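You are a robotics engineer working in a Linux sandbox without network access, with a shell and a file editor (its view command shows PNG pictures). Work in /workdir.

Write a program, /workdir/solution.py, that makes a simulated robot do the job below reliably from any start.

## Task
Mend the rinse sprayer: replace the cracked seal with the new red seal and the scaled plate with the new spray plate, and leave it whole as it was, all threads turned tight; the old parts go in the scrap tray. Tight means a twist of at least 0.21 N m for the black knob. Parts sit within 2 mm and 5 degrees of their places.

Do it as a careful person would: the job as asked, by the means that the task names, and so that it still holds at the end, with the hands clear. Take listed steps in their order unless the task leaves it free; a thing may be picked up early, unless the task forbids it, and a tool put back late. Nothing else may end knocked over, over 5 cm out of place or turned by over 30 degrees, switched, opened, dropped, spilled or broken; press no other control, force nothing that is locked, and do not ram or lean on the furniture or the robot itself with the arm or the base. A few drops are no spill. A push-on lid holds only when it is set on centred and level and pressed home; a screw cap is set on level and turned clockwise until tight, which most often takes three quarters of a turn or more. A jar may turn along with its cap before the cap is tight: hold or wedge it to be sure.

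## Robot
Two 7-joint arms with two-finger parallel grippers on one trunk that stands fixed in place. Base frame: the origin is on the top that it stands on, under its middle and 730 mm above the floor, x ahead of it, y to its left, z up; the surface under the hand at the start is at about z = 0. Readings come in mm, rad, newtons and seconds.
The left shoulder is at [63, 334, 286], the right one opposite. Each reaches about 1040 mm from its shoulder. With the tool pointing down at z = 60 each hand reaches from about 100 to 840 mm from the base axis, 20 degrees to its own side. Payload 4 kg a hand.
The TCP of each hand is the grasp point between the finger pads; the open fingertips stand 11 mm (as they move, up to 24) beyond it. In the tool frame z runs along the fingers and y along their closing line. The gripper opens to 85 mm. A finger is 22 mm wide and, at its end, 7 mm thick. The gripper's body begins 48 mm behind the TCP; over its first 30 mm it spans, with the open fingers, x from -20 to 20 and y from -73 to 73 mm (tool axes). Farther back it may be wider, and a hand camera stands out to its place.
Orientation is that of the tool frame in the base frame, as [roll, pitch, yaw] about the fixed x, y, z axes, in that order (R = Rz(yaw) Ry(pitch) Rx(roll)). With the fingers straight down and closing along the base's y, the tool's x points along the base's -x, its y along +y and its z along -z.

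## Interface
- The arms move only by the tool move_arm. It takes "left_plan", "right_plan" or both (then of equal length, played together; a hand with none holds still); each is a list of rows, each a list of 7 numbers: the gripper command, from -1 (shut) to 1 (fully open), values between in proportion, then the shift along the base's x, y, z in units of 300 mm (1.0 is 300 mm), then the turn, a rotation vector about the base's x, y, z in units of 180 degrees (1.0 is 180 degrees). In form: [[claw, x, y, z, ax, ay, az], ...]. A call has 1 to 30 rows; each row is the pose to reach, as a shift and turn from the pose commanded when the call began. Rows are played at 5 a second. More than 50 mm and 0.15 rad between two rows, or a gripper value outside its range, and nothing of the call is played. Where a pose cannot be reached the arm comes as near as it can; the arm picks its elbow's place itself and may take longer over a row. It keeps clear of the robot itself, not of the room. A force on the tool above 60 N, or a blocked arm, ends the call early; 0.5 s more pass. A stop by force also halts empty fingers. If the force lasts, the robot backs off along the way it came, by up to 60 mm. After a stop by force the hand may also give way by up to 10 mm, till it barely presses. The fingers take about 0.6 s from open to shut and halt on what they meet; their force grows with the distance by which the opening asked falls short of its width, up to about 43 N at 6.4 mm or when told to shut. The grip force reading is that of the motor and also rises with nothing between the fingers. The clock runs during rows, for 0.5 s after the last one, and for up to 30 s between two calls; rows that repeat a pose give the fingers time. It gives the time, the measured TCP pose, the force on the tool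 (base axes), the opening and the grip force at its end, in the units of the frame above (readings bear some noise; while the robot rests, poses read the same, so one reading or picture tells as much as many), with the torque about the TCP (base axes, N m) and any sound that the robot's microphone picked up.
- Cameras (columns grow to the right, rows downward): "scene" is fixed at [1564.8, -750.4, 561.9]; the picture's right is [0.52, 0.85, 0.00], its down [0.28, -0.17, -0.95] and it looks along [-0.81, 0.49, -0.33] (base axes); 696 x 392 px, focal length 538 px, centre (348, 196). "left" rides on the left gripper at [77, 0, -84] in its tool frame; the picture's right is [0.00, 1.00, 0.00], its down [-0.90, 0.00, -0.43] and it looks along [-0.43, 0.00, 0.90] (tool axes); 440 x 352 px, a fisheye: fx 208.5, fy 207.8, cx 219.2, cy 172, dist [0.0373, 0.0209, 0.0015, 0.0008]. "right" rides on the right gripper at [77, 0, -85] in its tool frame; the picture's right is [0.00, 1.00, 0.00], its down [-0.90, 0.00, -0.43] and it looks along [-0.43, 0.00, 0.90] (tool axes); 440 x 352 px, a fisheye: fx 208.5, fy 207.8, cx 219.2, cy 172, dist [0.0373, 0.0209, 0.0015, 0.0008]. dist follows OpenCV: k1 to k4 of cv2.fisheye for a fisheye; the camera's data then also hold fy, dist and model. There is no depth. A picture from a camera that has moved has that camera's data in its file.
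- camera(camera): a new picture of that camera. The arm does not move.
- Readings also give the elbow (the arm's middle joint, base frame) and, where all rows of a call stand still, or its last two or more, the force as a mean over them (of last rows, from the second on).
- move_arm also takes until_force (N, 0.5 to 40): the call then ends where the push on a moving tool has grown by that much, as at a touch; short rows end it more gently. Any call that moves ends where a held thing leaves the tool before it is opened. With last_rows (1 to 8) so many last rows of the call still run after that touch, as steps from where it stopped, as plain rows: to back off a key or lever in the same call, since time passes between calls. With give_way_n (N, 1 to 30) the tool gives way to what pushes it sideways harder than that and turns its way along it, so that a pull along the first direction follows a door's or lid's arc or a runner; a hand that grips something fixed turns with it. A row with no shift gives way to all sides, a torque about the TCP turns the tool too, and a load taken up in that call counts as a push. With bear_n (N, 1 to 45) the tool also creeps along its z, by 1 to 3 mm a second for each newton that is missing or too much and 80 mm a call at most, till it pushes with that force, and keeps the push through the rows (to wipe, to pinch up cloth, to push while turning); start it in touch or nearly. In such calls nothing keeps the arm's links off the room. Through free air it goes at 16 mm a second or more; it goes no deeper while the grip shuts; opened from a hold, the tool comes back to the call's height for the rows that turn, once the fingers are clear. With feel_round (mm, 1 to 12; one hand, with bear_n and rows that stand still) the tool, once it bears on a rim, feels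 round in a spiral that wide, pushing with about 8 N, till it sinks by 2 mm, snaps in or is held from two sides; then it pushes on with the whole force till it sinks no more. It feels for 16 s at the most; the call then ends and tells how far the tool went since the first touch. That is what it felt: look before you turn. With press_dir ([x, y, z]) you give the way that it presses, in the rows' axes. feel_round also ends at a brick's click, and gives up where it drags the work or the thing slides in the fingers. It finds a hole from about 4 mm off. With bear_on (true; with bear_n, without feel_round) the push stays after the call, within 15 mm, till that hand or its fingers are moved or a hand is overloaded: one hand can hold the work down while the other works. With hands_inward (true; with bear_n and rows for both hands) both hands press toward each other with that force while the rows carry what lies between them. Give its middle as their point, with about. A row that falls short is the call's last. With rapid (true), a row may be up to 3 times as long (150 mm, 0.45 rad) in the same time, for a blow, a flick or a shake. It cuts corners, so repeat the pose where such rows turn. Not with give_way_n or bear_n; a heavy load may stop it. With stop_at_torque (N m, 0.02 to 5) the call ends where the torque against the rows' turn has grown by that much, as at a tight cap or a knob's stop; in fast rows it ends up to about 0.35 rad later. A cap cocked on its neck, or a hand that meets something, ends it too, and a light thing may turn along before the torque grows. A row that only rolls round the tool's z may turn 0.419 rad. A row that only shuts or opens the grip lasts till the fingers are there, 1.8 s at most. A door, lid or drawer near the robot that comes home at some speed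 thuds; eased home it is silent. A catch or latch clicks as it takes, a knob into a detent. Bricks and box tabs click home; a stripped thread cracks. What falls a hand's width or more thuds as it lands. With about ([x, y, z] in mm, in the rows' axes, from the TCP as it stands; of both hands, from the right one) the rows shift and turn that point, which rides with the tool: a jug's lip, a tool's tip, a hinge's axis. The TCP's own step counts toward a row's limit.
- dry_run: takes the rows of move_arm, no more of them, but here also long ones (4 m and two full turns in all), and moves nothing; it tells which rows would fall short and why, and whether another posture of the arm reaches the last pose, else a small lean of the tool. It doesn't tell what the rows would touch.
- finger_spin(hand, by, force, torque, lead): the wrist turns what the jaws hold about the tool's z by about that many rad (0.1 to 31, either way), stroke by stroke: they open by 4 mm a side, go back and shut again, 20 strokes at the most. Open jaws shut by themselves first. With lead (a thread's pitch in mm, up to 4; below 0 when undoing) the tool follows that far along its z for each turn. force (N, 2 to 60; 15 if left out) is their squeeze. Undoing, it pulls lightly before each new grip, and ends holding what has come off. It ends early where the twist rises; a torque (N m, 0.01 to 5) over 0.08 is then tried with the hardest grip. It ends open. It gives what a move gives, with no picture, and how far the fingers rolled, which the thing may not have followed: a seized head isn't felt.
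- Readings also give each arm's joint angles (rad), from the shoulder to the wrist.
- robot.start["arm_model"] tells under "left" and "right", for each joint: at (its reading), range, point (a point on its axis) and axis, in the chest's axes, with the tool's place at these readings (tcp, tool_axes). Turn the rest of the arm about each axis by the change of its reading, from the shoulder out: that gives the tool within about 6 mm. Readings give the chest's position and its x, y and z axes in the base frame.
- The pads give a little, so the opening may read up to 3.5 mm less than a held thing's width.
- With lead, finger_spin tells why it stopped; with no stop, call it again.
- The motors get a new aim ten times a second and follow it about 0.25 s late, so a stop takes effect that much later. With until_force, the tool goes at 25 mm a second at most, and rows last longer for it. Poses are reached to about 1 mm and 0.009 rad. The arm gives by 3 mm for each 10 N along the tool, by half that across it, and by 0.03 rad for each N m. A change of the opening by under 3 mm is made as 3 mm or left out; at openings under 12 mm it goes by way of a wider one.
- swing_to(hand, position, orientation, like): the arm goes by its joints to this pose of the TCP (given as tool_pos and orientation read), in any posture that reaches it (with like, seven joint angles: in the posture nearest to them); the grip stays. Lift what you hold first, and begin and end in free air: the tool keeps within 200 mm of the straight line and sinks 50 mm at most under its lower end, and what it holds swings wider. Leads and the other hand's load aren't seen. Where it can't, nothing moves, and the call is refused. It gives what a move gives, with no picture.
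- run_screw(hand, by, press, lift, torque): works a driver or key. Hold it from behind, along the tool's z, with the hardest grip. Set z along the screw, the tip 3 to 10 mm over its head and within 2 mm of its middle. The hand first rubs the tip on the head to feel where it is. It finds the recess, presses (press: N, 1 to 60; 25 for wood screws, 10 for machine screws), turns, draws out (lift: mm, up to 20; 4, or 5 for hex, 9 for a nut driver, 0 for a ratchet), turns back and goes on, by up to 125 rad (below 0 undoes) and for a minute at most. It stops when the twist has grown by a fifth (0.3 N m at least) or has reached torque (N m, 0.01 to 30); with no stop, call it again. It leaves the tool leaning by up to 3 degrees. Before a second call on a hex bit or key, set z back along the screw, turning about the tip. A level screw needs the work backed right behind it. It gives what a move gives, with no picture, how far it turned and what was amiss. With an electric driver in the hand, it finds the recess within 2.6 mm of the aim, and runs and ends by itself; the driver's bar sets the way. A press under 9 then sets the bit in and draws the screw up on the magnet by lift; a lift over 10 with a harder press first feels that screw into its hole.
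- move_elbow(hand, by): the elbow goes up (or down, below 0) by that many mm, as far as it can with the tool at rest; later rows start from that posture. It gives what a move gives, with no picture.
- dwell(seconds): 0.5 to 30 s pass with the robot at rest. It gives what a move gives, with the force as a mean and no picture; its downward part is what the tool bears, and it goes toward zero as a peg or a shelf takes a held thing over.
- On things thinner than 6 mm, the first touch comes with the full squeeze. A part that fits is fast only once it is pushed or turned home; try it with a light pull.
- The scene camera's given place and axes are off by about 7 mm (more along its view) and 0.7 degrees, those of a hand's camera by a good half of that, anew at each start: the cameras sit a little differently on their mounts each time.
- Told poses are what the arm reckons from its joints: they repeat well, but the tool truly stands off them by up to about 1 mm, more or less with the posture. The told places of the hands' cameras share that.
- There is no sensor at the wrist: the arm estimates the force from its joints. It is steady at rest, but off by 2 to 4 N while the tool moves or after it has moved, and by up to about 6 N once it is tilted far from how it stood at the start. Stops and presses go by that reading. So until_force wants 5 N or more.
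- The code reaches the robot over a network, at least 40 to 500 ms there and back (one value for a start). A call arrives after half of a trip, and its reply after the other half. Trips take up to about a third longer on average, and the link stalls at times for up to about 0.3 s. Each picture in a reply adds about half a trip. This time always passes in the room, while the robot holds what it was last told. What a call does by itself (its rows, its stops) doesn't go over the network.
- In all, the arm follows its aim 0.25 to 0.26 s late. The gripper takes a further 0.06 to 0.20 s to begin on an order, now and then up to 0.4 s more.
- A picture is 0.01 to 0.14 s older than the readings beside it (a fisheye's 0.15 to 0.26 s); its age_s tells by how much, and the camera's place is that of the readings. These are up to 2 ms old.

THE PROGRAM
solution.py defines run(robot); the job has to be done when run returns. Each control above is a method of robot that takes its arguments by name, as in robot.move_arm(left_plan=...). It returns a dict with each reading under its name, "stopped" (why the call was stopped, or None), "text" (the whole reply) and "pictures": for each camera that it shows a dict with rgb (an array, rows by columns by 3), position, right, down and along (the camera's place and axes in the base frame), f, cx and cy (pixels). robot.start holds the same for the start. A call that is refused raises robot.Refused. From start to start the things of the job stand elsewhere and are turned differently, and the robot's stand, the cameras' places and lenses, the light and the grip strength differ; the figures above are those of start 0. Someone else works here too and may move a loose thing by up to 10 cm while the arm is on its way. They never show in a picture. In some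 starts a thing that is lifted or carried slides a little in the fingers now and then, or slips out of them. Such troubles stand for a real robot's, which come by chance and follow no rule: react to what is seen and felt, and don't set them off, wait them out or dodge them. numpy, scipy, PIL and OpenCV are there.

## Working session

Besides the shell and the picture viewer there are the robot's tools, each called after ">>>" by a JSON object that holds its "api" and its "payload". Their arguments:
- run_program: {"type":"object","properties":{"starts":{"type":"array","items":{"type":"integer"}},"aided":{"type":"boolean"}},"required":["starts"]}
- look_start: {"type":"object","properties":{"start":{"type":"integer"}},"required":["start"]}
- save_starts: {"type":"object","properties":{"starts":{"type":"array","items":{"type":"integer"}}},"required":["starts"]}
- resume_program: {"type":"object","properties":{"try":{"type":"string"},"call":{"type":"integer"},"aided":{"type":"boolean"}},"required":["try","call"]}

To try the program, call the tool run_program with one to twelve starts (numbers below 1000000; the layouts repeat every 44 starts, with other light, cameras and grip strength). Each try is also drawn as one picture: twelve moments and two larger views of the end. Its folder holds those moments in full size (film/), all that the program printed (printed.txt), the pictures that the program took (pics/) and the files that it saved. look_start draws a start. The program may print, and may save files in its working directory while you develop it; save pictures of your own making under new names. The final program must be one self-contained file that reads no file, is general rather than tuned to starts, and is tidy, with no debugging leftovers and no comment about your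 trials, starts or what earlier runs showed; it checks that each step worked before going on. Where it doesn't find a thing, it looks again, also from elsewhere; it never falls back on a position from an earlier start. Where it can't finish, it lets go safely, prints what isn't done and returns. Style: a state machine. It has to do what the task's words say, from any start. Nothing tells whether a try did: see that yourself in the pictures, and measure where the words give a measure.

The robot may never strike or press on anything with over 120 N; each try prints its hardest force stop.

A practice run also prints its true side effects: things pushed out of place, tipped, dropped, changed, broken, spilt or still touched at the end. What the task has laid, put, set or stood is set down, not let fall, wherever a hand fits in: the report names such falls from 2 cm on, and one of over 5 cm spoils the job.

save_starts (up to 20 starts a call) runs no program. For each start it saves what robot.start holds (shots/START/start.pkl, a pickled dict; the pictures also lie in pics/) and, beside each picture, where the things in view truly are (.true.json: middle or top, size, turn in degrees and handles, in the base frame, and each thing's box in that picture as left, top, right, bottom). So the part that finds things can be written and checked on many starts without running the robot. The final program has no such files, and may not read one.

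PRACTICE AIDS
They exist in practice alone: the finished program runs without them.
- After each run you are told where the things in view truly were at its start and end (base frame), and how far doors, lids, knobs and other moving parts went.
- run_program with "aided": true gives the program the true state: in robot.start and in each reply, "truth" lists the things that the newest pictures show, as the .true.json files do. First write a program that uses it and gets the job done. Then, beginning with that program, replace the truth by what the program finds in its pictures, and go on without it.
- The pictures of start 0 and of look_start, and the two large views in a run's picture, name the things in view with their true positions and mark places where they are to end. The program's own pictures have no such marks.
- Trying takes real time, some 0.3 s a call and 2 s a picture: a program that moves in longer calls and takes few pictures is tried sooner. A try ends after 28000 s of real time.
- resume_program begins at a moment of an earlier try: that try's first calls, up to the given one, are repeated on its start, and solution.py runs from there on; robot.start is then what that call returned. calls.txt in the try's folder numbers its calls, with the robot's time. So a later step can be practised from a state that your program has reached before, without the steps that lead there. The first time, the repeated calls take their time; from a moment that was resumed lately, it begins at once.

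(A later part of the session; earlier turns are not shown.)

```bash
cd /workdir && cat src/p2_view.py
```

```text
# ---------------------------------------------------------------- seeing

class View:
    """A picture, its colour maps and its camera; mount is the correction of the camera's told pose."""

    def __init__(self, picture, mount=np.zeros(6)):
        self.picture = picture
        self.fisheye = picture.get("model") == "fisheye"
        left, _, right = np.linalg.svd([picture["right"], picture["down"], picture["along"]])
        self.told_axes = left @ right
        self.remount(mount)

        self.rgb = cv2.GaussianBlur(picture["rgb"].astype(np.float32), (0, 0), 0.6)
        r, g, b = cv2.split(self.rgb)
        self.tone = np.log(self.rgb + 20)
        self.yellow = (np.minimum(r, g) - b) / (np.maximum(r, g) + 8)
        self.blue = (b - r) / (np.maximum(b, r) + 12)

        self.free = np.ones_like(r)  # of the fingers and the lens's dark rim
        if self.fisheye:
            rows, columns = np.indices(r.shape)
            off_centre = np.abs(columns - picture["cx"])
            self.free[rows > np.interp(off_centre, [90, 200], [192, 250])] = 0
            self.free[np.hypot(off_centre, rows - picture["cy"]) > 232] = 0
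        self.board = np.clip(16 * (self.yellow - 0.31), -1, 1) * self.free  # 1 on it, -1 off it, 0 unseen
        lit = self.rgb[self.board > 0.8]
        self.gain = BOARD_RGB / np.median(lit, 0) if len(lit) > 500 else np.ones(3)

    def remount(self, mount):
        self.place = self.picture["position"] + mount[:3] @ self.told_axes
        self.axes = Rotation.from_rotvec(mount[3:]).as_matrix() @ self.told_axes

    def _bend(self, angle):
        k1, k2, k3, k4 = self.picture["dist"]
        square = angle ** 2
        return angle * (1 + square * (k1 + square * (k2 + square * (k3 + square * k4))))

    def pixels(self, points):
        lens = self.picture
        seen = (points - self.place) @ self.axes.T
        if self.fisheye:
            off_axis = norm(seen[..., :2]) + 1e-9
            scale = self._bend(np.arctan2(off_axis, seen[..., 2])) / off_axis
        else:
            scale = 1 / np.maximum(seen[..., 2], 1e-3)
        focal = [lens["f"], lens.get("fy", lens["f"])]
        return seen[..., :2] * scale[..., None] * focal + [lens["cx"], lens["cy"]]

    def on_level(self, pixels, z):
        """Where the rays of a hand camera's pixels meet the height z."""
        lens = self.picture
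        flat = (pixels - [lens["cx"], lens["cy"]]) / [lens["f"], lens["fy"]]
        bent = norm(flat) + 1e-9
        table = np.linspace(0, 1.4, 300)
        angle = np.interp(bent, self._bend(table), table)
        rays = at_height(flat * (np.sin(angle) / bent)[..., None], np.cos(angle)) @ self.axes
        return self.place[:2] + rays[..., :2] * ((z - self.place[2]) / rays[..., 2])[..., None]

    def sight_line(self, xy, z, other_z):
        """Where the line of sight to a place at the height z passes another height."""
        return xy + (self.place[:2] - xy) * (other_z - z) / (self.place[2] - z)

    def sample(self, image, places, z):
        """Values of an image at a two-dimensional array of places; zero outside the picture."""
        pixels = np.clip(self.pixels(at_height(places, z)), -1e4, 1e4).astype(np.float32)
        return cv2.remap(image, pixels[..., 0], pixels[..., 1], cv2.INTER_LINEAR)

    def colour(self, rgb):
        """Red over green, green over blue and brightness, with the light judged by the board."""
        r, g, b = np.moveaxis(rgb * self.gain, -1, 0)
        return np.stack([(r - g) / (r + g + 20), (g - b) / (g + b + 20), g / BOARD_RGB[1]], -1)

    def shows(self, part, centre):
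        """Whether a part's colour is seen where its face would be."""
        places = centre[:2] + np.linspace(*part.face, 4)[:, None, None] * unit(np.linspace(-np.pi, np.pi, 36))
        return part.looks(self.colour(np.median(self.sample(self.rgb, places, centre[2] + part.height), (0, 1))))

    def blobs(self, part, z):
        """The patches that have a part's colour and about its size: their places at the height z, and outlines."""
        mask = cv2.medianBlur((part.looks(self.colour(self.rgb)) * self.free).astype(np.uint8), 3)
        for outline in cv2.findContours(mask, cv2.RETR_LIST, cv2.CHAIN_APPROX_NONE)[0]:
            xy, radius = cv2.minEnclosingCircle(self.on_level(outline[:, 0], z).astype(np.float32))
            if cv2.contourArea(outline, oriented=True) < -60 and 0.75 < radius / part.radius < 1.3 + 6 / part.radius:
                yield np.array(xy), outline[:, 0]

    def edges(self, image, points, normals, reach):
        """Along each normal, the offset of the steepest fall of the image, and that fall."""
        offsets = np.linspace(-reach - 1.5, reach + 1.5, 49)
        profile = self.sample(image, points[:, None, :2] + offsets[:, None] * normals[:, None], points[:, 2:])
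        span = max(1, round(1.2 / (offsets[1] - offsets[0])))
        fall = profile[:, :-2 * span] - profile[:, 2 * span:]
        fall = norm(fall) if fall.ndim == 3 else fall
        offsets = offsets[span:-span]
        peak = offsets[fall.argmax(1)]
        crest = np.maximum(fall - 0.6 * fall.max(1, keepdims=True), 0) + 1e-9
        crest *= np.abs(offsets - peak[:, None]) < 2
        return crest @ offsets / crest.sum(1), fall.max(1)


def correlate(values, stencil):
    return cv2.filter2D(values.astype(np.float32), -1, stencil.astype(np.float32), borderType=cv2.BORDER_CONSTANT)


def contrast(values, inner, outer):
    """At each place, how much higher the values are under one stencil than under another."""
    return correlate(values, inner / inner.sum() - outer / outer.sum())


def best_box(places, values, size, allowed):
    """The rectangle of a given size in which values of 1 stand out most from values of -1, and how clearly."""
    stencil = grid((0, 0), np.hypot(*size) / 2 + 25, places[0, 1, 0] - places[0, 0, 0])
    best, best_score = None, 0
    for yaw in np.radians(np.arange(0, 180, 3)):
        gap = Box(np.zeros(2), yaw, size).outside(stencil)
        score = contrast(values, (gap < 0) & (gap > -30), (gap > 0) & (gap < 25)) / 2 * allowed
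        if score.max() > best_score:
            best, best_score = Box(places.reshape(-1, 2)[score.argmax()], yaw, size), score.max()
    return best, best_score


def circles(view, places, z, radius, seen=True):
    """At each place, the share of a circle round it that edges in the picture follow, at the places seen."""
    down, right = np.gradient(cv2.GaussianBlur(view.sample(view.tone, places, z), (0, 0), 0.7), axis=(0, 1))
    slope = right + 1j * down
    direction = (slope ** 2).sum(-1) / ((np.abs(slope) ** 2).sum(-1) + 0.04 ** 2)
    direction *= seen
    stencil = grid((0, 0), radius + 4, places[0, 1, 0] - places[0, 0, 0])
    weights = np.exp(-((norm(stencil) - radius) / 2) ** 2)
    wanted = weights / weights.sum() * np.exp(2j * bearing(stencil))
    return correlate(direction.real, wanted.real) + correlate(direction.imag, wanted.imag)


@dataclass
class Outline:
    """A shape fitted to edges: its pose, the share of edges that agree, and their pixels."""
    centre: np.ndarray
    yaw: float
    growth: float
    support: float
    pixels: np.ndarray
    heights: np.ndarray


def fit_outline(view, image, shape, centre, yaw, reach):
    """Moves a shape onto the edges of an image. shape(centre, yaw) gives its points and their normals."""
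    pose = np.array([*centre, yaw, 0.0])
    for span in (reach, max(reach / 2, 2.5), 2.5, 2):
        points, normals = shape(pose[:2], pose[2])
        points[:, :2] += pose[3] * normals
        offsets, falls = view.edges(image, points, normals, span)
        lever = points[:, :2] - pose[:2]
        turn = lever[:, 0] * normals[:, 1] - lever[:, 1] * normals[:, 0]
        slopes = np.column_stack([normals, turn, np.ones(len(points))])
        usable = falls > 0.06
        step = np.zeros(4)
        for scale in np.geomspace(span, 0.5, 8):
            weights = usable / (1 + ((offsets - slopes @ step) / scale) ** 2) ** 2
            normal_matrix = slopes.T @ (slopes * weights[:, None]) + np.diag([0.05, 0.05, 1, 0.5])
            step = np.linalg.solve(normal_matrix, slopes.T @ (weights * offsets) - [0, 0, 0, 0.5 * pose[3]])
        pose += step
    pixel = norm(view.place - points.mean(0)) / view.picture["f"]
    agree = usable & (np.abs(offsets - slopes @ step) < max(0.5, 0.7 * pixel))
    found = points + at_height(offsets[:, None] * normals, 0)
    return Outline(pose[:2], pose[2], pose[3], agree.mean(), view.pixels(found[agree]), points[agree, 2])


def fit_part(view, part, centre, reach=4):
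    """The silhouette of a part that lies level; centre is the middle of its underside."""
    def shape(middle, _):
        normals = unit(np.linspace(0, 2 * np.pi, 90, endpoint=False))
        rim = middle + part.radius * normals
        wall_hidden = np.sum((view.place[:2] - rim) * normals, 1) < 0
        return at_height(rim, centre[2] + part.height * wall_hidden), normals
    return fit_outline(view, view.blue if part is RING else view.tone, shape, centre[:2], 0, reach)


def fit_box(view, image, box, z, corner, reach):
    """The sides of a level rectangle, without its corners."""
    def shape(centre, yaw):
        moved, points, normals = Box(centre, yaw, box.size), [], []
        for across in (0, 1):
            for side in (-1, 1):
                line = np.full((24, 2), side * box.size[across] / 2)
                line[:, 1 - across] = np.linspace(-1, 1, 24) * (box.size[1 - across] / 2 - corner)
                points.append(moved.world(line))
                normals.append(np.tile(side * moved.axes[across], (24, 1)))
        return at_height(np.vstack(points), z), np.vstack(normals)
    return fit_outline(view, image, shape, box.centre, box.yaw, reach)


def spoke_yaw(view, centre):
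    """The direction of the guard ring's spokes, up to quarter turns: four narrow streaks with little red."""
    angles = np.radians(np.arange(360))
    places = centre[:2] + np.arange(13, 21)[:, None, None] * unit(angles)
    streaks = black_tophat(view.sample(view.rgb[..., 0], places, centre[2] + 3.2), (1, 31), mode="wrap")
    folded, angles = streaks.mean(0).reshape(4, 90).mean(0), angles[:90]
    peak = angles[((np.abs(wrap(angles[:, None] - angles, QUARTER)) < 0.12) @ folded).argmax()]
    offsets = wrap(angles - peak, QUARTER)
    weights = np.maximum(folded - (folded.max() + folded.min()) / 2, 0) * (np.abs(offsets) < 0.3)
    return peak + weights @ offsets / (weights.sum() + 1e-9)


def fit_lie(views, part, near, level):
    """The middle of a part that lies anyhow near a place, and its Lie, from its outlines in two views or more."""
    ways = unit(np.linspace(0, 2 * np.pi, 24, endpoint=False))
    rims = np.vstack([at_height(radius * ways, z - part.middle) for radius, z in
                      ((part.radius, part.height), (part.radius, part.neck), (part.radius - 0.6 * part.neck, 0))])
    extents = []
    for view in views:
        gap, outline = min(((norm(xy - near[:2]), outline) for xy, outline in view.blobs(part, near[2])),
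                           key=lambda blob: blob[0], default=(np.inf, None))
        if gap < 45:
            extents.append((view, (outline @ ways.T).max(0)))
    if len(extents) < 2:
        return None, None

    def errors(x):
        points = x[:3] + Rotation.from_euler("yz", x[3:5]).apply(rims)
        misses = [(view.pixels(points) @ ways.T).max(0) - x[5] - extent for view, extent in extents]
        return np.concatenate(misses + [[points[:, 2].min() - level, 2 * (x[5] - 0.8)]])

    fits = [least_squares(errors, [*near, tilt, towards, 0.8], loss="soft_l1", f_scale=0.5, max_nfev=25,
                          x_scale=[1, 1, 1, 0.05, 0.05, 1])
            for tilt in ((0.2, 1.1, 1.7, 2.9) if part.neck else (0.4, 1.1)) for towards in range(6)]
    fit = min(fits, key=lambda fit: fit.cost)
    if np.percentile(np.abs(fit.fun), 75) > 1.2:
        return None, None
    axis = Rotation.from_euler("yz", fit.x[3:5]).apply(UP)
    if axis[2] < 0 and not part.neck:
        axis = -axis
    if abs(axis[2]) > (0.92 if part.neck else 0.98):
        return fit.x[:3], UPRIGHT if axis[2] > 0 else UPSIDE_DOWN
    return fit.x[:3], Lie(np.arccos(axis[2]), bearing(axis))


def find_mount(views, foot):
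    """The mount that makes views of the whole sprayer agree, and how well they then do, in pixels."""
    guess = np.array([0, 0, 0, 0, 0, 0, *foot.centre, foot.yaw, 0, 0], float)
    for reach in (14, 4):
        seen = []
        for view in views:
            view.remount(guess[:6])
            seen.append((view, fit_part(view, RING, at_height(guess[6:8], RING.seat), reach),
                         fit_box(view, -view.yellow, Box(guess[6:8], guess[8], FOOT_SIZE), FOOT_TOP, 6, reach)))

        def errors(x):
            parts = [x[:3] / 8, x[3:6] / 0.016]
            for view, ring, base in seen:
                view.remount(x[:6])
                per_mm = view.picture["f"] / (view.place[2] - np.array([RING.seat + RING.height, FOOT_TOP]))
                off_ring = norm(view.on_level(ring.pixels, ring.heights) - x[6:8]) - RING.radius
                off_base = Box(x[6:8], x[8], FOOT_SIZE).outside(view.on_level(base.pixels, base.heights))
                parts += [off_ring * per_mm[0] - x[9], off_base * per_mm[1] - x[10]]
            return np.concatenate(parts)

        fit = least_squares(errors, guess, loss="soft_l1", f_scale=0.4,
                            x_scale=[1, 1, 1, 0.01, 0.01, 0.01, 1, 1, 0.01, 1, 1])
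        guess = fit.x
    support = min(min(ring.support, base.support) for _, ring, base in seen)
    return guess[:6], float(np.std(fit.fun)) if support > 0.3 else np.inf
```

```bash
cd /workdir && cat src/p3_bench.py
```

```text
class Bench:
    """What is known of the work place."""

    def __init__(self):
        self.board = self.tray = self.foot = None
        self.leaflet_side = 0
        self.lying = {}      # loose part: the middle of its underside
        self.ruled_out = []  # places where a patch of colour turned out not to be the part looked for

    def seat(self, part):
        return at_height(self.foot.centre, part.seat)

    def others(self, part):
        return [(other, centre) for other, centre in self.lying.items() if other is not part]

    def level(self, part, xy):
        """The height of what bears a part at a place."""
        for other, centre in self.others(part):
            if norm(xy - centre[:2]) < other.radius + 3:
                return centre[2] + other.height
        if self.foot.outside(xy) < 12:
            return FOOT_TOP
        if self.tray.outside(xy) < 0:
            return TRAY_FLOOR
        return BOARD_TOP if self.board.outside(xy) < 12 else 0

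    def in_tray(self, part):
        return part in self.lying and self.tray.outside(self.lying[part][:2]) < 4 - part.radius

    def past_edge(self, xy):
        """How far a place lies beyond the board on the leaflet's side."""
        return self.leaflet_side * self.board.local(xy)[..., 1] - BOARD_SIZE[1] / 2

    def room(self, points, floor, without):
        """Distance of points from all that stands higher than a floor, but for one part."""
        xy, z = points[..., :2], points[..., 2]
        solids = [(norm(xy - self.foot.centre) - 6, STUD_TOP + 5),
                  (norm(xy - self.foot.centre) - 29, RING.seat),
                  (Box(self.foot.centre, self.foot.yaw, (110, 20)).outside(xy), 105),
                  (self.foot.outside(xy), FOOT_TOP),
                  (np.abs(self.tray.outside(xy) + 2) - 2, TRAY_RIM),
                  (0.9 * (18 + z / 2 - self.past_edge(xy)), 265)]
        solids += [(norm(xy - centre[:2]) - part.radius, centre[2] + part.height)
                   for part, centre in self.others(without)]
        return np.min([np.maximum(beside, z - top) for beside, top in solids if top > floor + 1], 0)

    def patches(self, part):
        """Free places on the board for a part, and their costs: least near the sprayer and out of the hand's way."""
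        places = self.board.world(grid((0, 0), 420, 24).reshape(-1, 2))
        room = self.room(at_height(places, BOARD_TOP), BOARD_TOP, part) - part.radius
        margin = -self.board.outside(places) - part.radius
        ways = np.array([self.tray.centre] + [centre[:2] for _, centre in self.others(part)]) - self.foot.centre
        off_ways = np.abs(wrap(bearing(places - self.foot.centre)[:, None] - bearing(ways))).min(1)
        costs = (0.04 * norm(places - self.foot.centre) + 0.25 * np.maximum(65 - room, 0)
                 + 0.2 * np.maximum(60 - margin, 0) + 12 * np.maximum(0.55 - off_ways, 0))
        free = (room > 20) & (margin > 20) & (self.tray.outside(places) > 0)
        return places[free], costs[free]

    def find_board(self, views):
        places = grid((500, 0), 720, 8)
        seen = np.array([view.sample(view.board, places, BOARD_TOP) for view in views])
        board, score = best_box(places, np.where(seen.max(0) > 0, 1, seen.min(0)), BOARD_SIZE, 1)
        self.board = board if score > 0.35 else None
        return self.board is not None

    def fit_board(self, view):
        """Refines the board from an overview. The leaflet stands on its bright side; the other is the table's edge."""
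        edge = fit_box(view, view.board, self.board, BOARD_TOP, 15, 35)
        if edge.support > 0.3:
            self.board = Box(edge.centre, edge.yaw, BOARD_SIZE)
        strip = np.stack(np.meshgrid(np.arange(-400, 401, 10), BOARD_SIZE[1] / 2 + np.arange(40, 101, 10)), -1)
        light = {}
        for side in (-1, 1):
            places = self.board.world(side * strip)
            free = view.sample(view.free, places, 0)
            light[side] = (view.sample(view.rgb[..., 2], places, 0) * free).sum() / (free.sum() + 1)
        self.leaflet_side = max(light, key=light.get)

    def find_sprayer(self, view):
        """Finds the whole sprayer by its guard ring."""
        places, z = grid(self.board.centre, 480, 3), RING.seat + RING.height
        radii = norm(grid((0, 0), 45, 3))
        blue = np.clip(view.sample(view.blue * view.free, places, z), 0, 0.4)
        score = contrast(blue, np.abs(radii - 26) < 3, np.abs(radii - 38) < 5) * (self.board.outside(places) < -30)
        return score.max() > 0.1 and self.find_foot(view, places.reshape(-1, 2)[score.argmax()], 25)

    def find_box(self, view, size, z, corner, near, radius, other):
        """A rectangle of the given size that hides the board within a radius of a place, and is not the other."""
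        places = grid(near, radius + 130, 5)
        covered = -view.sample(view.board, places, z) * (self.board.outside(places) < 0)
        allowed = (norm(places - near) < radius) & (self.board.outside(places) < -30)
        if other:
            allowed &= other.outside(places) > 40
        box, score = best_box(places, covered, size, allowed)
        if score < 0.5:
            return None
        edge = fit_box(view, -view.yellow, box, z, corner, 9)
        return Box(edge.centre, edge.yaw, size) if edge.support > 0.45 and abs(edge.growth) < 3.5 else None

    def find_foot(self, view, near, radius):
        foot = self.find_box(view, FOOT_SIZE, FOOT_TOP, 6, near, radius, self.tray)
        self.foot = foot or self.foot
        return foot is not None

    def find_tray(self, view, near, radius):
        tray = self.find_box(view, TRAY_SIZE, TRAY_RIM, 16, near, radius, self.foot)
        self.tray = tray or self.tray
        return tray is not None

    def may_lie(self, view, part, xy, z):
        """Whether a circle seen at a place can be this part, and not the sprayer, the leaflet or another part."""
        sight = view.sight_line(xy, z, np.arange(FOOT_TOP, STUD_TOP + 5, 12.0)[:, None])
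        return (norm(sight - self.foot.centre).min() > 28
                and np.all(np.abs(self.board.local(xy)) < np.array(BOARD_SIZE) / 2 + (120, 25))
                and all(norm(xy - centre[:2]) > 6 for _, centre in self.others(part)))

    def find_part(self, view, part, near, radius):
        """Finds a part that lies flat, or nearly so, within a radius of a place."""
        places, z = grid(near, radius + 40, 2), BOARD_TOP + part.height
        seen = cv2.erode(view.sample(view.free, places, z), np.ones((5, 5))) > 0.99
        score = circles(view, places, z, part.radius, seen) * (norm(places - near) < radius)
        while score.max() > 0.6:
            xy = places.reshape(-1, 2)[score.argmax()]
            score[norm(places - xy) < 15] = 0
            level = self.level(part, xy)
            centre = at_height(view.sight_line(xy, z, level + part.height), level)
            if self.may_lie(view, part, xy, z) and view.shows(part, centre):
                self.lying[part] = at_height(fit_part(view, part, centre).centre, level)
                return True
        return False

    def find_fallen(self, view, part):
        """Finds a part by its colour, however it lies, on the bench or, the ring, hooked on the stud."""
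        low, high = BOARD_TOP + 15, RING.seat + 10
        found = [at_height(xy, low) for xy, _ in view.blobs(part, low) if self.may_lie(view, part, xy, low)
                 and all(norm(xy - centre[:2]) > other.radius for other, centre in self.others(part))]
        if part is RING:
            found += [at_height(xy, high) for xy, _ in view.blobs(part, high) if norm(xy - self.foot.centre) < 40]
        found = [middle for middle in found if all(norm(middle[:2] - xy) > 25 for xy in self.ruled_out)]
        if found:
            self.lying[part] = min(found, key=lambda middle: norm(middle - view.place)) - part.middle * UP
        return bool(found)
```

```bash
cd /workdir && cat src/p4_arm.py
```

```text
# ---------------------------------------------------------------- moving

SAFE = 205                          # height of the TCP at which a held part clears the sprayer
CAMERA = np.array([77.0, 0, -84])   # in the tool frame
WRIST = 309.5                       # behind the TCP
MOST_TURN = 2.2                     # of the heading, from the arm's own direction
STEEP = 0.7                         # a lean or tilt beyond this is only for righting a part
LEANS = (0, 0.17, 0.3, 0.42, 0.55, 0.68, -0.17, -0.35, -0.5, -0.62)


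@dataclass
class Pose:
    """A pose of the TCP, or an array of them. The camera side faces the heading, and the fingers lean towards it."""
    place: np.ndarray
    heading: float
    lean: float = 0.0

    @property
    def axes(self):
        ahead = at_height(unit(self.heading), 0)
        cos, sin = np.cos(self.lean)[..., None], np.sin(self.lean)[..., None]
        x, z = cos * ahead + sin * UP, sin * ahead - cos * UP
        return np.stack([x, np.cross(z, x), z], -2)

    @property
    def rotation(self):
        return Rotation.from_matrix(self.axes.T)

    @property
    def wrist(self):
        return self.place - WRIST * self.axes[..., 2, :]

    def raised(self, by):
        return replace(self, place=self.place + by * UP)

    def towards(self, other, share):
        return Pose(*(mine + share * (theirs - mine) for mine, theirs in
                      ((self.place, other.place), (self.heading, other.heading), (self.lean, other.lean))))


def fingertips(opening):
    """How far the fingertips stand beyond the TCP."""
    return np.interp(opening, [0, 28, 50, 58, 85], [24, 23.5, 21, 19.3, 10.8])


@dataclass
class Hold:
    """A part in the fingers. They take it at the lean taken_at, and it is level at the lean level_at."""
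    part: Part
    grip: Grip
    taken_at: float = 0.0
    level_at: float = 0.0
    shift: float = 0.0  # of the fingers from its middle, along the heading

    @property
    def true(self):
        return self.taken_at == self.shift == 0

    @property
    def offset(self):
        """The part's middle in the tool frame."""
        cos, sin = np.cos(self.taken_at), np.sin(self.taken_at)
        ahead, up = 11 * sin + self.shift, self.grip.tips + 11 * abs(sin) - self.part.middle
        return np.array([-ahead * cos - up * sin, self.grip.aside,
                         up * cos - ahead * sin + fingertips(self.grip.width[0])])

    def pose(self, centre, heading, lean=0.0, tilt=0.0):
        """The pose that has the part rest on centre with a tilt."""
        height = self.part.middle * abs(np.cos(tilt)) + self.part.radius * abs(np.sin(tilt))
        pose = Pose(centre + height * UP, heading, lean + np.zeros_like(heading))
        return Pose(pose.place - self.offset @ pose.axes, heading, pose.lean)


def hand_spheres(grip, opening):
    """Middles (tool frame) and radii of spheres that cover the hand at an opening; the fingertips' come first."""
    half, tip = opening / 2, fingertips(grip.width[0])
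    pairs = [(7, half + 3.5, tip - 4, 4), (-7, half + 3.5, tip - 4, 4), (7, half + 4, tip - 16, 4.5),
             (-7, half + 4, tip - 16, 4.5), (0, half + 7, -15, 13), (0, min(half + 25, 56), -38, 16), (0, 53, -65, 23)]
    spheres = [(x, side * y, z, radius) for x, y, z, radius in pairs for side in (-1, 1)]
    spheres += [(0, 0, -65, 23), (40, 0, -95, 25), (*CAMERA, 28), (0, 0, -120, 44)]
    spheres += [(0, 0, z, 48) for z in (-165, -210, -260, -WRIST)]
    return np.array(spheres)[:, :3], np.array(spheres)[:, 3]


class Arm:
    """One arm with its gripper and camera."""

    def __init__(self, robot, side):
        self.robot, self.side = robot, side
        self.sign = 1 if side == "left" else -1
        self.shoulder = np.array([60.0, 330 * self.sign, 286])
        self.mount = np.zeros(6)
        self.opening = 85
        self.hold = None
        self.parked = False
        self.note(robot.start)

    def read(self, name):
        return self.reply[f"{self.side}_{name}"]

    def azimuth(self, xy):
        return bearing(xy[..., :2] - self.shoulder[:2])

    def distance(self, xy):
        return norm(xy[..., :2] - self.shoulder[:2])

    def note(self, reply, goal=None):
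        """Takes in a reply and tells whether the goal was reached. Rows count from aim, the commanded pose."""
        self.reply = reply
        place, rotation = np.array(self.read("tool_pos"), float), Rotation.from_euler("xyz", self.read("orientation"))
        x, y, _ = rotation.as_matrix().T
        about = self.azimuth(place) - self.sign * self.read("joint angles")[6]
        self.pose = Pose(place, about + wrap(np.arctan2(y[0], -y[1]) - about), np.arcsin(x[2]))
        played = goal is not None and not reply["stopped"] and not any("out of reach" in key for key in reply)
        self.aim, self.aim_rotation = (goal, goal.rotation) if played else (self.pose, rotation)
        return played and norm(goal.place - place) < 4

    def play(self, poses, **options):
        """Plays poses as rows; tells whether the last was reached."""
        rows = [[self.opening / 42.5 - 1, *(pose.place - self.aim.place) / 300,
                 *(pose.rotation * self.aim_rotation.inv()).as_rotvec() / np.pi] for pose in poses]
        reply = self.robot.move_arm(**{f"{self.side}_plan": np.array(rows).tolist()}, **options)
        return self.note(reply, poses[-1])

    def trim(self):
        """In free air the tool stands where it is commanded to, so the aim is drawn towards the reading."""
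        turn = Rotation.from_euler("xyz", self.read("orientation")) * self.aim_rotation.inv()
        self.aim_rotation = Rotation.from_rotvec(0.6 * turn.as_rotvec()) * self.aim_rotation
        self.aim = replace(self.aim, place=self.aim.towards(self.pose, 0.6).place)

    def holds(self):
        """Whether the fingers still have their part. A grip that feels faint is read twice."""
        if self.read("gripper_force") < 1:
            self.play([self.aim])
        narrowest, widest = self.hold.grip.width
        return self.read("gripper_force") > 0.8 and narrowest <= self.read("grip_width") <= widest

    def check_hold(self):
        if self.hold and not self.holds():
            raise Trouble(f"the {self.hold.part.name} is not in the fingers")

    def move(self, goal):
        """Goes along a straight line through free air, easing in and out."""
        self.parked = False
        for _ in range(6):
            start, pace = self.aim, 20 if self.hold else 30
            turn = np.hypot(goal.heading - start.heading, goal.lean - start.lean)
            rows = max(norm(goal.place - start.place) / pace, turn / 0.09, 2)
            share = 1 / np.ceil(rows / 28)
            steps = np.linspace(0, 1, int(np.ceil(rows * share)) + 1)[1:]
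            poses = [start.towards(goal, share * step ** 2 * (3 - 2 * step)) for step in steps]
            reached = self.play(poses + poses[-1:])
            self.trim()
            if reached and share == 1:
                return
            if not reached:
                self.check_hold()
                if self.reply["stopped"] and "left the tool" not in self.reply["stopped"]:
                    raise Trouble(f"the {self.side} arm was stopped: {self.reply['stopped']}")
        raise Trouble(f"the {self.side} arm falls short of its goal")

    def feel(self, goal, force, pace):
        """Creeps towards a goal by pace mm a row; tells whether it met that much force on the way."""
        for _ in range(8):
            start = self.aim
            rows = max(int(np.ceil(norm(goal.place - start.place) / pace)), 1)
            poses = [start.towards(goal, row / rows) for row in range(1, min(rows, 30) + 1)]
            reached = self.play(poses, until_force=force)
            if reached and rows <= 30:
                return False
            if "left the tool" in (self.reply["stopped"] or ""):
                self.check_hold()
            elif not reached:
                break
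        if norm(self.aim.place - self.pose.place) > 2:
            self.play([replace(self.aim, place=self.pose.place)])
        return True

    def feel_round(self, force, width):
        """Bears on a rim and feels round for the way in."""
        still = [[self.opening / 42.5 - 1, 0, 0, 0, 0, 0, 0]] * 3
        self.note(self.robot.move_arm(**{f"{self.side}_plan": still}, bear_n=force, feel_round=width))

    def spin(self, by, **options):
        """Turns the knob stroke by stroke; returns how far down its thread that takes it."""
        reply = self.robot.finger_spin(hand=self.side, by=by, force=40, lead=float(np.sign(by) * PITCH), **options)
        self.note(reply)
        self.opening = KNOB.grip.squeeze if self.read("grip_width") < KNOB.grip.width[1] else KNOB.grip.release
        return reply["fingers rolled"] * PITCH / (2 * np.pi)

    def set_fingers(self, opening):
        self.opening = opening
        self.play([self.aim] * 2)

    def close_on(self, hold):
        self.set_fingers(hold.grip.squeeze)
        if not hold.grip.width[0] <= self.read("grip_width") <= hold.grip.width[1]:
            self.set_fingers(hold.grip.release)
            raise Trouble(f"the fingers did not close on the {hold.part.name}")
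        self.hold = hold

    def let_go(self):
        release, self.hold = self.hold.grip.release, None
        self.set_fingers(release)

    def look(self):
        return View(self.robot.camera(camera=self.side)["pictures"][self.side], self.mount)

    def within_reach(self, pose):
        """The pose, shifted along the arm's direction as far as the arm needs."""
        span = pose.wrist - self.shoulder
        length = np.clip(norm(span[:2]), 200, np.sqrt(700 ** 2 - span[2] ** 2))
        return replace(pose, place=pose.place + at_height(span[:2] * (length / norm(span[:2]) - 1), 0))

    def rise(self, z=SAFE):
        if self.aim.place[2] < SAFE - 70:
            self.move(self.aim.raised(35))
        if self.aim.place[2] < z - 12:
            self.move(self.within_reach(self.aim.raised(z - self.aim.place[2])))

    def go_over(self, pose):
        """Goes to a pose, or to the safe height above it, over everything on the bench."""
        self.rise()
        above = pose.raised(max(0, SAFE - pose.place[2]))
        if abs(pose.lean) > STEEP:
            self.move(self.within_reach(replace(above, lean=0.0)))
        self.move(self.within_reach(above))

    def look_down(self, xy, z=SAFE, turn=0.0, behind=0):
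        """Takes a picture from straight above a place, or as near to that as the arm comes."""
        pose = Pose(at_height(xy, z), self.azimuth(xy) + turn, np.clip((self.distance(xy) - 740) / 250, 0, 0.4))
        self.go_over(replace(pose, place=pose.place - at_height(((CAMERA + (behind, 0, 0)) @ pose.axes)[:2], 0)))
        return self.look()

    def park_pose(self):
        place = np.array([300.0, 430 * self.sign, 400])
        return Pose(place, self.azimuth(place))

    def park(self):
        if not self.parked:
            self.rise(340)
            self.move(self.park_pose())
            self.parked = True

    def unfold(self):
        """Parks the arm with its elbow up, whatever its posture was."""
        self.rise(400)
        pose = self.park_pose()
        try:
            self.note(self.robot.swing_to(hand=self.side, position=pose.place.tolist(),
                                          orientation=pose.rotation.as_euler("xyz").tolist(),
                                          like=[0, 0.3, 0, 1.4, 0, 1.4, 0]))
            self.parked = True
        except self.robot.Refused:
            self.park()


def strain(bench, arm, part, poses, spheres, floor):
    """What it costs an array of poses in room, reach, lean and turn; infinite where they can't be had."""
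    middles, radii = spheres
    points = poses.place[..., None, :] + middles @ poses.axes
    room = (bench.room(points, floor, part) - radii).min(-1)
    room = np.minimum(room, 2 * (points[..., 2] - radii - floor)[..., 8:].min(-1))
    span, turn = norm(poses.wrist - arm.shoulder), np.abs(poses.heading - arm.azimuth(poses.place))
    cost = (8 * np.maximum(6 - room, 0) + 0.6 * np.maximum(20 - room, 0)
            + 0.8 * np.maximum(span - 685, 0) + 0.8 * np.maximum(310 - span, 0)
            + 12 * (poses.lean != 0) + 25 * np.abs(poses.lean) + 2 * turn)
    return np.where((room < 0.5) | (span > 715) | (span < 270) | (turn > MOST_TURN + 0.1), np.inf, cost)


def cheapest(options, part):
    cost, *option = min(options, key=lambda option: option[0])
    if cost == np.inf:
        raise Trouble(f"the hand has no room or reach for the {part.name}")
    return option


def plan_taking(bench, arm, part, grip, lie, spokes=None):
    """The best hold on a lying part, and the pose to take it. A tilted part is taken by its level diameter."""
    centre = bench.lying[part]
    headings = arm.azimuth(centre) + np.linspace(-MOST_TURN, MOST_TURN, 29)
    tilts = np.full_like(headings, lie.tilt)
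    if lie.towards is not None:
        headings += wrap(lie.towards - headings, np.pi)
        tilts *= np.cos(headings - lie.towards)
    elif spokes is not None:
        headings += wrap(spokes + QUARTER / 2 - headings, QUARTER)
    floor = max(centre[2], bench.level(part, centre[:2]))
    options = []
    for lean, shift in product(LEANS, (0,) if grip.aside else (0, -7, 7)):
        hold = Hold(part, grip, lean, shift=shift)
        poses = hold.pose(centre, headings, lean)
        hard_to_right = np.maximum(np.abs(lean + tilts - 0.25) - 0.8, 0)
        costs = strain(bench, arm, part, poses, hand_spheres(grip, grip.opening), floor)
        costs += 90 * hard_to_right + 4 * abs(shift)
        way = costs.argmin()
        options.append((costs[way], replace(hold, level_at=lean + tilts[way]), hold.pose(centre, headings[way], lean)))
    return cheapest(options, part)


def plan_resting(bench, arm, centres, costs):
    """The pose that rests the held part, as level as may be, on the best of some places, and that place."""
    hold = arm.hold
    headings = arm.azimuth(centres)[:, None] + np.linspace(-MOST_TURN, MOST_TURN, 29)
    options = []
    for lean in LEANS + tuple(np.clip(hold.level_at, -0.62, [0.85, 1.03, 1.2, 1.4])):
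        tilt = hold.level_at - lean
        poses = hold.pose(centres[:, None], headings, lean, tilt)
        total = strain(bench, arm, hold.part, poses, hand_spheres(hold.grip, hold.grip.release), centres[0, 2])
        total += costs[:, None] + (200 if abs(hold.level_at) > STEEP else 60) * abs(tilt)
        place, way = np.unravel_index(total.argmin(), total.shape)
        options.append((total[place, way], hold.pose(centres[place], headings[place, way], lean, tilt), centres[place]))
    return cheapest(options, hold.part)
```

```bash
cd /workdir && cat src/p5_job.py
```

```text
# ---------------------------------------------------------------- the job

State = Enum("State", "SURVEY CALIBRATE UNSCREW LIFT_OFF SEARCH EXAMINE FETCH SET_ASIDE SCRAP FIT TIGHTEN INSPECT")

STEPS = [(State.SURVEY, None), (State.CALIBRATE, None),
         (State.SET_ASIDE, KNOB), (State.SET_ASIDE, RING), (State.SCRAP, OLD_PLATE), (State.SCRAP, OLD_SEAL),
         (State.FIT, NEW_SEAL), (State.FIT, NEW_PLATE), (State.FIT, RING), (State.FIT, KNOB),
         (State.TIGHTEN, KNOB), (State.INSPECT, None)]
MOST_STATES = 80


def describe(state, part):
    return state.name.lower().replace("_", " ") + (f": {part.name}" if part else "")


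class Job:
    """The state machine. Each state is a method of the same name, which raises Trouble if its check fails."""

    def __init__(self, robot):
        self.robot = robot
        self.arms = [Arm(robot, "left"), Arm(robot, "right")]
        self.workers = self.arms    # those whose cameras can be trusted
        self.arm = self.arms[0]     # the one at work
        self.bench = Bench()
        self.steps = list(STEPS)
        self.on_stud = {OLD_SEAL, OLD_PLATE, RING, KNOB}
        self.knob_gap = 0.0         # of the knob on the stud, from its seat
        self.lost = {}              # part: the place where it was last known to be
        self.unsure = set()         # parts that fell, or may not be level and right way up for another reason
        self.lie = None             # of the unsure part that has just been examined

    def run(self):
        for _ in range(MOST_STATES):
            step, part = self.steps[0]
            state = self.next_state(step, part)
            print(describe(state, part))
            try:
                getattr(self, state.name.lower())(part)
                if state is step:
                    self.steps.pop(0)
            except (Trouble, self.robot.Refused) as trouble:
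                print(f"  {trouble}")
                self.recover()
            if not self.steps:
                break
        self.leave()

    def next_state(self, step, part):
        """The step itself, or the state that has to come before it."""
        if step not in (State.SET_ASIDE, State.SCRAP, State.FIT):
            return step
        if self.arm.hold:
            true = part not in self.unsure and self.arm.hold.true
            fit_to_go = true if step is State.FIT else abs(self.arm.hold.level_at) < STEEP
            return step if fit_to_go else State.SET_ASIDE
        if part in self.on_stud:
            return State.UNSCREW if part is KNOB else State.LIFT_OFF
        if part in self.lost:
            return State.SEARCH
        if part in self.unsure:
            return State.FETCH if self.lie else State.EXAMINE
        return step if step is State.SCRAP and self.bench.in_tray(part) else State.FETCH

    def recover(self):
        """Notes a part that is gone, and brings the hand up."""
        arm = self.arm
        try:
            if arm.hold and not arm.holds():
                self.lose(arm.hold.part, arm.pose.place)
                arm.let_go()
            arm.rise()
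            if abs(arm.aim.lean) > STEEP and not arm.hold:
                arm.unfold()
        except (Trouble, self.robot.Refused) as trouble:
            print(f"  {trouble}")

    def leave(self):
        """Sets down what is still held, takes the hands away and tells what is left undone."""
        for _ in range(3):
            try:
                if self.arm.hold:
                    self.set_aside(self.arm.hold.part)
                self.arm.park()
                break
            except (Trouble, self.robot.Refused) as trouble:
                print(f"  {trouble}")
                self.recover()
        print("Not done: " + "; ".join(describe(*step) for step in self.steps) if self.steps
              else "The sprayer is mended.")

    # ---- what the states share

    def lose(self, part, place):
        self.on_stud.discard(part)
        self.bench.lying.pop(part, None)
        self.lost[part] = place[:2]
        self.unsure.add(part)

    def nearest(self, *places):
        """The arm that serves some places best; one that has to reach past the leaflet counts as farther."""
        return min(self.workers, key=lambda arm: max(arm.distance(place) for place in places)
                   + 90 * (self.bench.past_edge(arm.shoulder[:2]) > 0))

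    def take_arm(self, *places):
        """Gives the work to the nearest arm, unless the one at work holds something."""
        arm = self.arm if self.arm.hold else self.nearest(*places)
        if arm is not self.arm:
            self.arm.park()
            self.arm = arm
        return arm

    def look_along_board(self, place, z, behind=0):
        """Takes a picture from above a place, with the board's length across it."""
        turn = wrap(self.bench.board.yaw + QUARTER - self.arm.azimuth(place), np.pi)
        return self.arm.look_down(place, z, turn, behind)

    def look_at(self, name, locate, find):
        """Looks straight down on a thing, from elsewhere if it isn't seen, and again if it has been moved."""
        for z, turn in ((SAFE, 0), (SAFE, 0), (300, 0.8), (SAFE, 0), (300, -0.8), (SAFE, 0)):
            place = locate()
            view = self.arm.look_down(place, z, turn)
            if find(view, place) and norm(locate() - place) < 15 and z == SAFE:
                return view
        raise Trouble(f"the {name} is not seen")

    def look_at_sprayer(self):
        bench = self.bench
        return self.look_at("sprayer", lambda: bench.foot.centre, lambda view, near: bench.find_foot(view, near, 130))

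    def look_at_tray(self):
        bench = self.bench
        return self.look_at("tray", lambda: bench.tray.centre, lambda view, near: bench.find_tray(view, near, 130))

    def look_at_part(self, part):
        bench = self.bench
        try:
            return self.look_at(part.name, lambda: bench.lying[part][:2],
                                lambda view, near: bench.find_part(view, part, near, 130))
        except Trouble:
            self.lose(part, bench.lying[part])
            raise

    def look_at_stud(self, part):
        """Sees that a part is the uppermost on the stud."""
        view = self.look_at_sprayer()
        if not view.shows(part, self.bench.seat(part)):
            self.lose(part, self.bench.foot.centre)
            raise Trouble(f"the {part.name} is not on the stud")
        return view

    def look_in_tray(self, part):
        """Sees that a part lies in the tray."""
        bench = self.bench
        self.take_arm(bench.tray.centre)
        if not bench.find_part(self.look_at_tray(), part, bench.tray.centre, 110):
            self.look_at_part(part)
        if not bench.in_tray(part):
            raise Trouble(f"the {part.name} is not in the tray")

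    def spokes(self, view, centre):
        """How far the guard ring, near centre, is turned from standing square with the sprayer's foot."""
        centre = at_height(fit_part(view, RING, centre).centre, centre[2])
        return wrap(spoke_yaw(view, centre) - self.bench.foot.yaw, QUARTER)

    def pose_at_seat(self, part, spokes=0.0):
        """The pose that has a part on its seat; the ring is held between two spokes."""
        foot = self.bench.foot
        heading = self.arm.azimuth(foot.centre)
        if part is RING:
            heading += wrap(foot.yaw + spokes + QUARTER / 2 - heading, QUARTER)
        return Hold(part, part.grip).pose(self.bench.seat(part), heading).raised(self.knob_gap * (part is KNOB))

    def reach_round(self, part, pose):
        """Lowers the open fingers round a part on the stud; between ring and stud they have little room."""
        arm, bench = self.arm, self.bench
        arm.opening = part.grip.release if part is RING else part.grip.opening
        pose = replace(pose, place=pose.place - 0.6 * (part is RING) * pose.axes[1])
        arm.go_over(pose)
        if arm.feel(pose, force=8, pace=3):
            raise Trouble(f"the fingers met something above the {part.name}")
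        view = arm.look()
        foot = fit_box(view, -view.yellow, bench.foot, FOOT_TOP, 6, 9)
        if foot.support < 0.25 or norm(foot.centre - bench.foot.centre) > 4:
            raise Trouble("the sprayer has been moved")

    def lift(self, part):
        """Draws the held part off the stud."""
        arm = self.arm
        if arm.feel(arm.aim.raised(SAFE - arm.aim.place[2]), force=14, pace=2.5):
            arm.let_go()
            raise Trouble(f"the {part.name} is caught on the stud")
        arm.check_hold()
        self.on_stud.discard(part)

    def turn_knob(self, way, **options):
        """Turns the knob by a few strokes, from the height that has the fingers on its head and off the ring."""
        arm = self.arm
        if arm.opening != KNOB.grip.squeeze:
            arm.move(arm.aim.raised(self.pose_at_seat(KNOB).place[2] - arm.aim.place[2]))
        travel = arm.spin(9 * way, **options)
        self.knob_gap = float(np.clip(self.knob_gap - travel, 0, THREAD))
        return travel

    def feel_hub(self, part):
        """The height at which the shut fingers meet a lying part at its axis."""
        arm, centre = self.arm, self.bench.lying[part]
        pose = Pose(centre + fingertips(0) * UP, arm.azimuth(centre))
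        arm.opening = 0
        arm.go_over(pose)
        arm.move(pose.raised(28))
        arm.feel(pose, force=6, pace=1.2)
        height = arm.pose.place[2] - pose.place[2]
        arm.rise()
        return height

    def set_down(self, centres, costs):
        """Rests the held part on the best of some places."""
        arm, part = self.arm, self.arm.hold.part
        pose, centre = plan_resting(self.bench, arm, centres, costs)
        arm.go_over(pose)
        arm.move(pose.raised(35))
        arm.check_hold()
        if arm.feel(pose.raised(16), force=6, pace=3):
            raise Trouble(f"something is in the way of the {part.name}")
        arm.feel(pose.raised(-8), force=6, pace=1.2)
        arm.let_go()
        self.bench.lying[part] = centre
        if abs(pose.lean) > STEEP:
            arm.set_fingers(85)
            arm.unfold()

    # ---- the states

    def survey(self, _):
        """Finds the board, and on it the sprayer, the tray and the new parts."""
        bench, robot = self.bench, self.robot
        views = [View(picture) for picture in robot.start["pictures"].values()]
        for arm in self.arms:
            arm.unfold()
        if not bench.find_board(views):
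            views.append(View(robot.camera(camera="scene")["pictures"]["scene"]))
            for arm in self.arms:
                views.append(arm.look_down(np.array([520, 100 * arm.sign]), 400))
                arm.park()
            if not bench.find_board(views):
                raise Trouble("the board is not seen")
        bench.foot, bench.tray, bench.lying = None, None, {}
        for along in (0, -250, 250):
            place = bench.board.world((along, 0))
            self.take_arm(place)
            view = self.look_along_board(place, 350, behind=-50)
            if along == 0:
                bench.fit_board(view)
            if (bench.foot or bench.find_sprayer(view)) and (bench.tray or bench.find_tray(view, place, 700)):
                if all([part in bench.lying or bench.find_part(view, part, bench.board.centre, 480)
                        for part in (NEW_SEAL, NEW_PLATE)]):
                    return
        raise Trouble("the sprayer, the tray or a new part is not seen")

    def calibrate(self, _):
        """Learns how the camera of each arm that is needed sits on its hand."""
        bench = self.bench
        self.workers = self.arms
        ends = [bench.foot.centre, bench.tray.centre, *bench.lying.values()]
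        needed = {self.nearest(bench.foot.centre, end) for end in ends}
        for arm in sorted(needed, key=lambda arm: (arm is not self.arm, arm.side)):
            self.workers = [arm]
            self.take_arm(bench.foot.centre)
            self.look_at_sprayer()
            views = [arm.look_down(bench.foot.centre, z, turn, behind) for z, turn, behind in
                     ((195, 1.6, 0), (195, 0.6, -77), (310, 0, -60), (270, -0.6, 0), (195, -1.6, 0))]
            mount, misfit = find_mount(views, bench.foot)
            if misfit > 0.9:
                raise Trouble(f"the {arm.side} camera's pictures of the sprayer don't agree")
            arm.mount = mount
        self.workers = [arm for arm in self.arms if arm in needed]

    def unscrew(self, knob):
        """Turns the knob until it is free, and lifts it off."""
        arm = self.take_arm(self.bench.foot.centre)
        self.look_at_stud(knob)
        self.reach_round(knob, self.pose_at_seat(knob))
        for _ in range(8):
            self.turn_knob(-1)
            if arm.opening == knob.grip.squeeze:
                self.knob_gap, arm.hold = THREAD, Hold(knob, knob.grip)
                self.lift(knob)
                return
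        raise Trouble("the knob does not come off")

    def lift_off(self, part):
        """Takes the uppermost part off the stud."""
        bench = self.bench
        self.take_arm(bench.foot.centre, *[bench.tray.centre] * (self.steps[0][0] is State.SCRAP))
        view = self.look_at_stud(part)
        self.reach_round(part, self.pose_at_seat(part, self.spokes(view, bench.seat(part)) if part is RING else 0))
        self.arm.close_on(Hold(part, part.grip))
        self.lift(part)

    def search(self, part):
        """Looks for a lost part on the stud, round its last place and all along the board."""
        bench = self.bench
        self.take_arm(bench.foot.centre)
        if self.look_at_sprayer().shows(part, bench.seat(part)):
            self.on_stud.add(part)
            self.unsure.discard(part)
            del self.lost[part]
            return
        places = [self.lost[part]] + [bench.board.world((along, across)) for along, across in
                                      ((-100, 90), (-330, 0), (-100, -90), (100, -90), (330, 0), (100, 90))]
        for place in places:
            view = self.take_arm(place).look_down(place, 250)
            if bench.find_part(view, part, place, 300) or bench.find_fallen(view, part):
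                del self.lost[part]
                return
        bench.ruled_out.clear()
        raise Trouble(f"the {part.name} is not found")

    def examine(self, part):
        """Learns how an unsure part lies: its tilt from three pictures and, where it lies free, its side by touch."""
        bench = self.bench
        near = bench.lying[part] + part.middle * UP
        arm = self.take_arm(near)
        views = [self.look_along_board(near[:2] + along * bench.board.axes[0], SAFE) for along in (-170, 0, 170)]
        if bench.tray.outside(near[:2]) < 100:
            bench.find_tray(views[1], bench.tray.centre, 130)
        middle, lie = fit_lie(views, part, near, bench.level(part, near[:2]))
        if lie:
            level = bench.level(part, middle[:2])
            if lie is not UPRIGHT or middle[2] > level + part.middle + 8:
                underside = max(middle[2] - part.middle - 3, level + 2 - part.grip.tips)
                bench.lying[part], self.lie = at_height(middle[:2], underside), lie
                return
        else:
            bench.ruled_out.append(near[:2])
        self.look_at_part(part)
        centre = bench.lying[part]
        lies_free = bench.room(centre, BOARD_TOP, part) > part.radius + 15 and abs(arm.distance(centre) - 475) < 190
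        if not lies_free or (part is KNOB and not lie):
            self.lie = UPRIGHT
        elif part.hub and abs(self.feel_hub(part) - part.hub) > 3.5:
            self.lie = UPSIDE_DOWN
        else:
            self.unsure.discard(part)

    def fetch(self, part):
        """Picks up a loose part."""
        bench, scrapping = self.bench, self.steps[0][0] is State.SCRAP
        lie, self.lie = self.lie, None
        grip, spokes = RING_ACROSS if part is RING and lie else part.grip, None
        if lie:
            arm = self.arm
            if scrapping and bench.in_tray(part):
                self.unsure.discard(part)  # it may stay there if the fingers don't get at it
        else:
            arm = self.take_arm(bench.lying[part], (bench.tray if scrapping else bench.foot).centre)
            view = self.look_at_part(part)
            spokes = spoke_yaw(view, bench.lying[part]) if part is RING else None
        hold, pose = plan_taking(bench, arm, part, grip, lie or UPRIGHT, spokes)
        arm.opening = grip.opening
        arm.go_over(pose)
        arm.move(pose.raised(35))
        if arm.feel(pose, force=7, pace=2.5):
            raise Trouble(f"the fingers met something above the {part.name}")
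        if not lie:
            centre = bench.lying[part]
            places = grid(centre, 60, 2)
            score = circles(arm.look(), places, centre[2] + part.height, part.radius)
            if score[norm(places - centre[:2]) < 4.5].max() < max(0.85 * score.max(), 0.4):
                raise Trouble(f"the {part.name} is not between the fingers")
        arm.close_on(hold)
        del bench.lying[part]
        arm.rise(SAFE + part.radius * (part in self.unsure))
        arm.check_hold()

    def set_aside(self, part):
        """Sets the held part down on a patch of the board that is seen to be bare, and sees it lie there."""
        places, costs = self.bench.patches(part)
        costs += 0.01 * self.arm.distance(places) + np.maximum(np.abs(self.arm.distance(places) - 475) - 165, 0)
        view = self.arm.look_down(places[costs.argmin()], SAFE + part.radius)
        patch = grid((0, 0), part.radius + 18, 5).reshape(-1, 2)
        patch = patch[norm(patch) < part.radius + 18]
        bare = (view.sample(view.board, places[:, None] + patch, BOARD_TOP) > 0).mean(1) > 0.98
        if not bare.any():
            raise Trouble("no bare patch of the board is seen")
        self.set_down(at_height(places[bare], BOARD_TOP), costs[bare])
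        if part not in self.unsure:
            self.look_at_part(part)

    def scrap(self, part):
        """Sets an old part down in the tray, and sees it there."""
        bench = self.bench
        if self.arm.hold:
            view = self.look_at_tray()
            if part is OLD_SEAL:
                bench.find_part(view, OLD_PLATE, bench.tray.centre, 110)
            slots = grid((0, 0), 54, 6).reshape(-1, 2)
            places = bench.tray.world(slots)
            room = bench.room(at_height(places, TRAY_FLOOR), TRAY_FLOOR, part) - part.radius
            free = (room > 4) & (bench.tray.outside(places) < 0)
            costs = 2 * np.maximum(10 - room, 0)
            if part is OLD_PLATE:
                costs -= np.abs(slots) @ (0.4, 0.9)  # a corner, which leaves room for the seal
            self.set_down(at_height(places[free], TRAY_FLOOR), costs[free])
            self.unsure.discard(part)
        self.look_in_tray(part)

    def fit(self, part):
        """Lowers the held part over the stud, on to its seat or, the knob, on to its thread."""
        bench, arm = self.bench, self.arm
        view = self.look_at_sprayer()
        askew = 0.0
        if part is RING:
            held = arm.pose.place + arm.hold.offset @ arm.pose.axes - part.middle * UP
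            askew = wrap(self.spokes(view, held) + bench.foot.yaw + QUARTER / 2 - arm.pose.heading, QUARTER)
        seated = self.pose_at_seat(part, -askew)
        arm.go_over(seated)
        arm.move(seated.raised(STUD_TOP + 8 - part.seat - THREAD * (part is KNOB)))
        arm.check_hold()
        for _ in range(3):
            arm.feel(arm.aim.raised(seated.place[2] - 5 - arm.aim.place[2]), force=6, pace=1.5)
            if arm.pose.place[2] < seated.place[2] + 5:
                break
            arm.feel_round(*((6, 3) if part is RING else (10, 4)))
        if arm.pose.place[2] > seated.place[2] + 5:
            self.unsure.add(part)
            raise Trouble(f"the {part.name} does not go on the stud")
        arm.check_hold()
        if part in (NEW_SEAL, NEW_PLATE):
            arm.feel(arm.aim.raised(-8), force=12, pace=1)
        self.on_stud.add(part)
        if part is KNOB:
            arm.hold = None
            return
        arm.let_go()
        view = self.look_at_stud(part)
        if part is RING and abs(self.spokes(view, bench.seat(part))) > np.radians(3):
            raise Trouble("the ring's spokes are not square with the foot")

    def tighten(self, knob):
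        """Screws the knob down until it takes the twist and turns no further."""
        arm = self.arm
        if arm.opening != knob.grip.squeeze:
            self.look_at_sprayer()
            self.reach_round(knob, self.pose_at_seat(knob))
        for _ in range(10):
            travel = self.turn_knob(1, torque=TIGHT)
            if travel < 0.1 and "torque" in (arm.reply["stopped"] or ""):
                if self.knob_gap < 1.7:
                    return
                break
        self.steps.insert(0, (State.FIT, knob))
        raise Trouble("the knob does not come tight on its seat")

    def inspect(self, _):
        """Sees that the sprayer is whole and the old parts are still in the tray."""
        bench = self.bench
        view = self.look_at_sprayer()
        if not view.shows(KNOB, bench.seat(KNOB)) or abs(self.spokes(view, bench.seat(RING))) > np.radians(4.2):
            self.steps[:0] = [(State.SET_ASIDE, KNOB), (State.FIT, RING), (State.FIT, KNOB), (State.TIGHTEN, KNOB)]
            raise Trouble("the knob or the ring is out of place")
        for part in (OLD_PLATE, OLD_SEAL):
            try:
                self.look_in_tray(part)
            except Trouble:
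                self.steps.insert(0, (State.SCRAP, part))
                raise


def run(robot):
    Job(robot).run()
```

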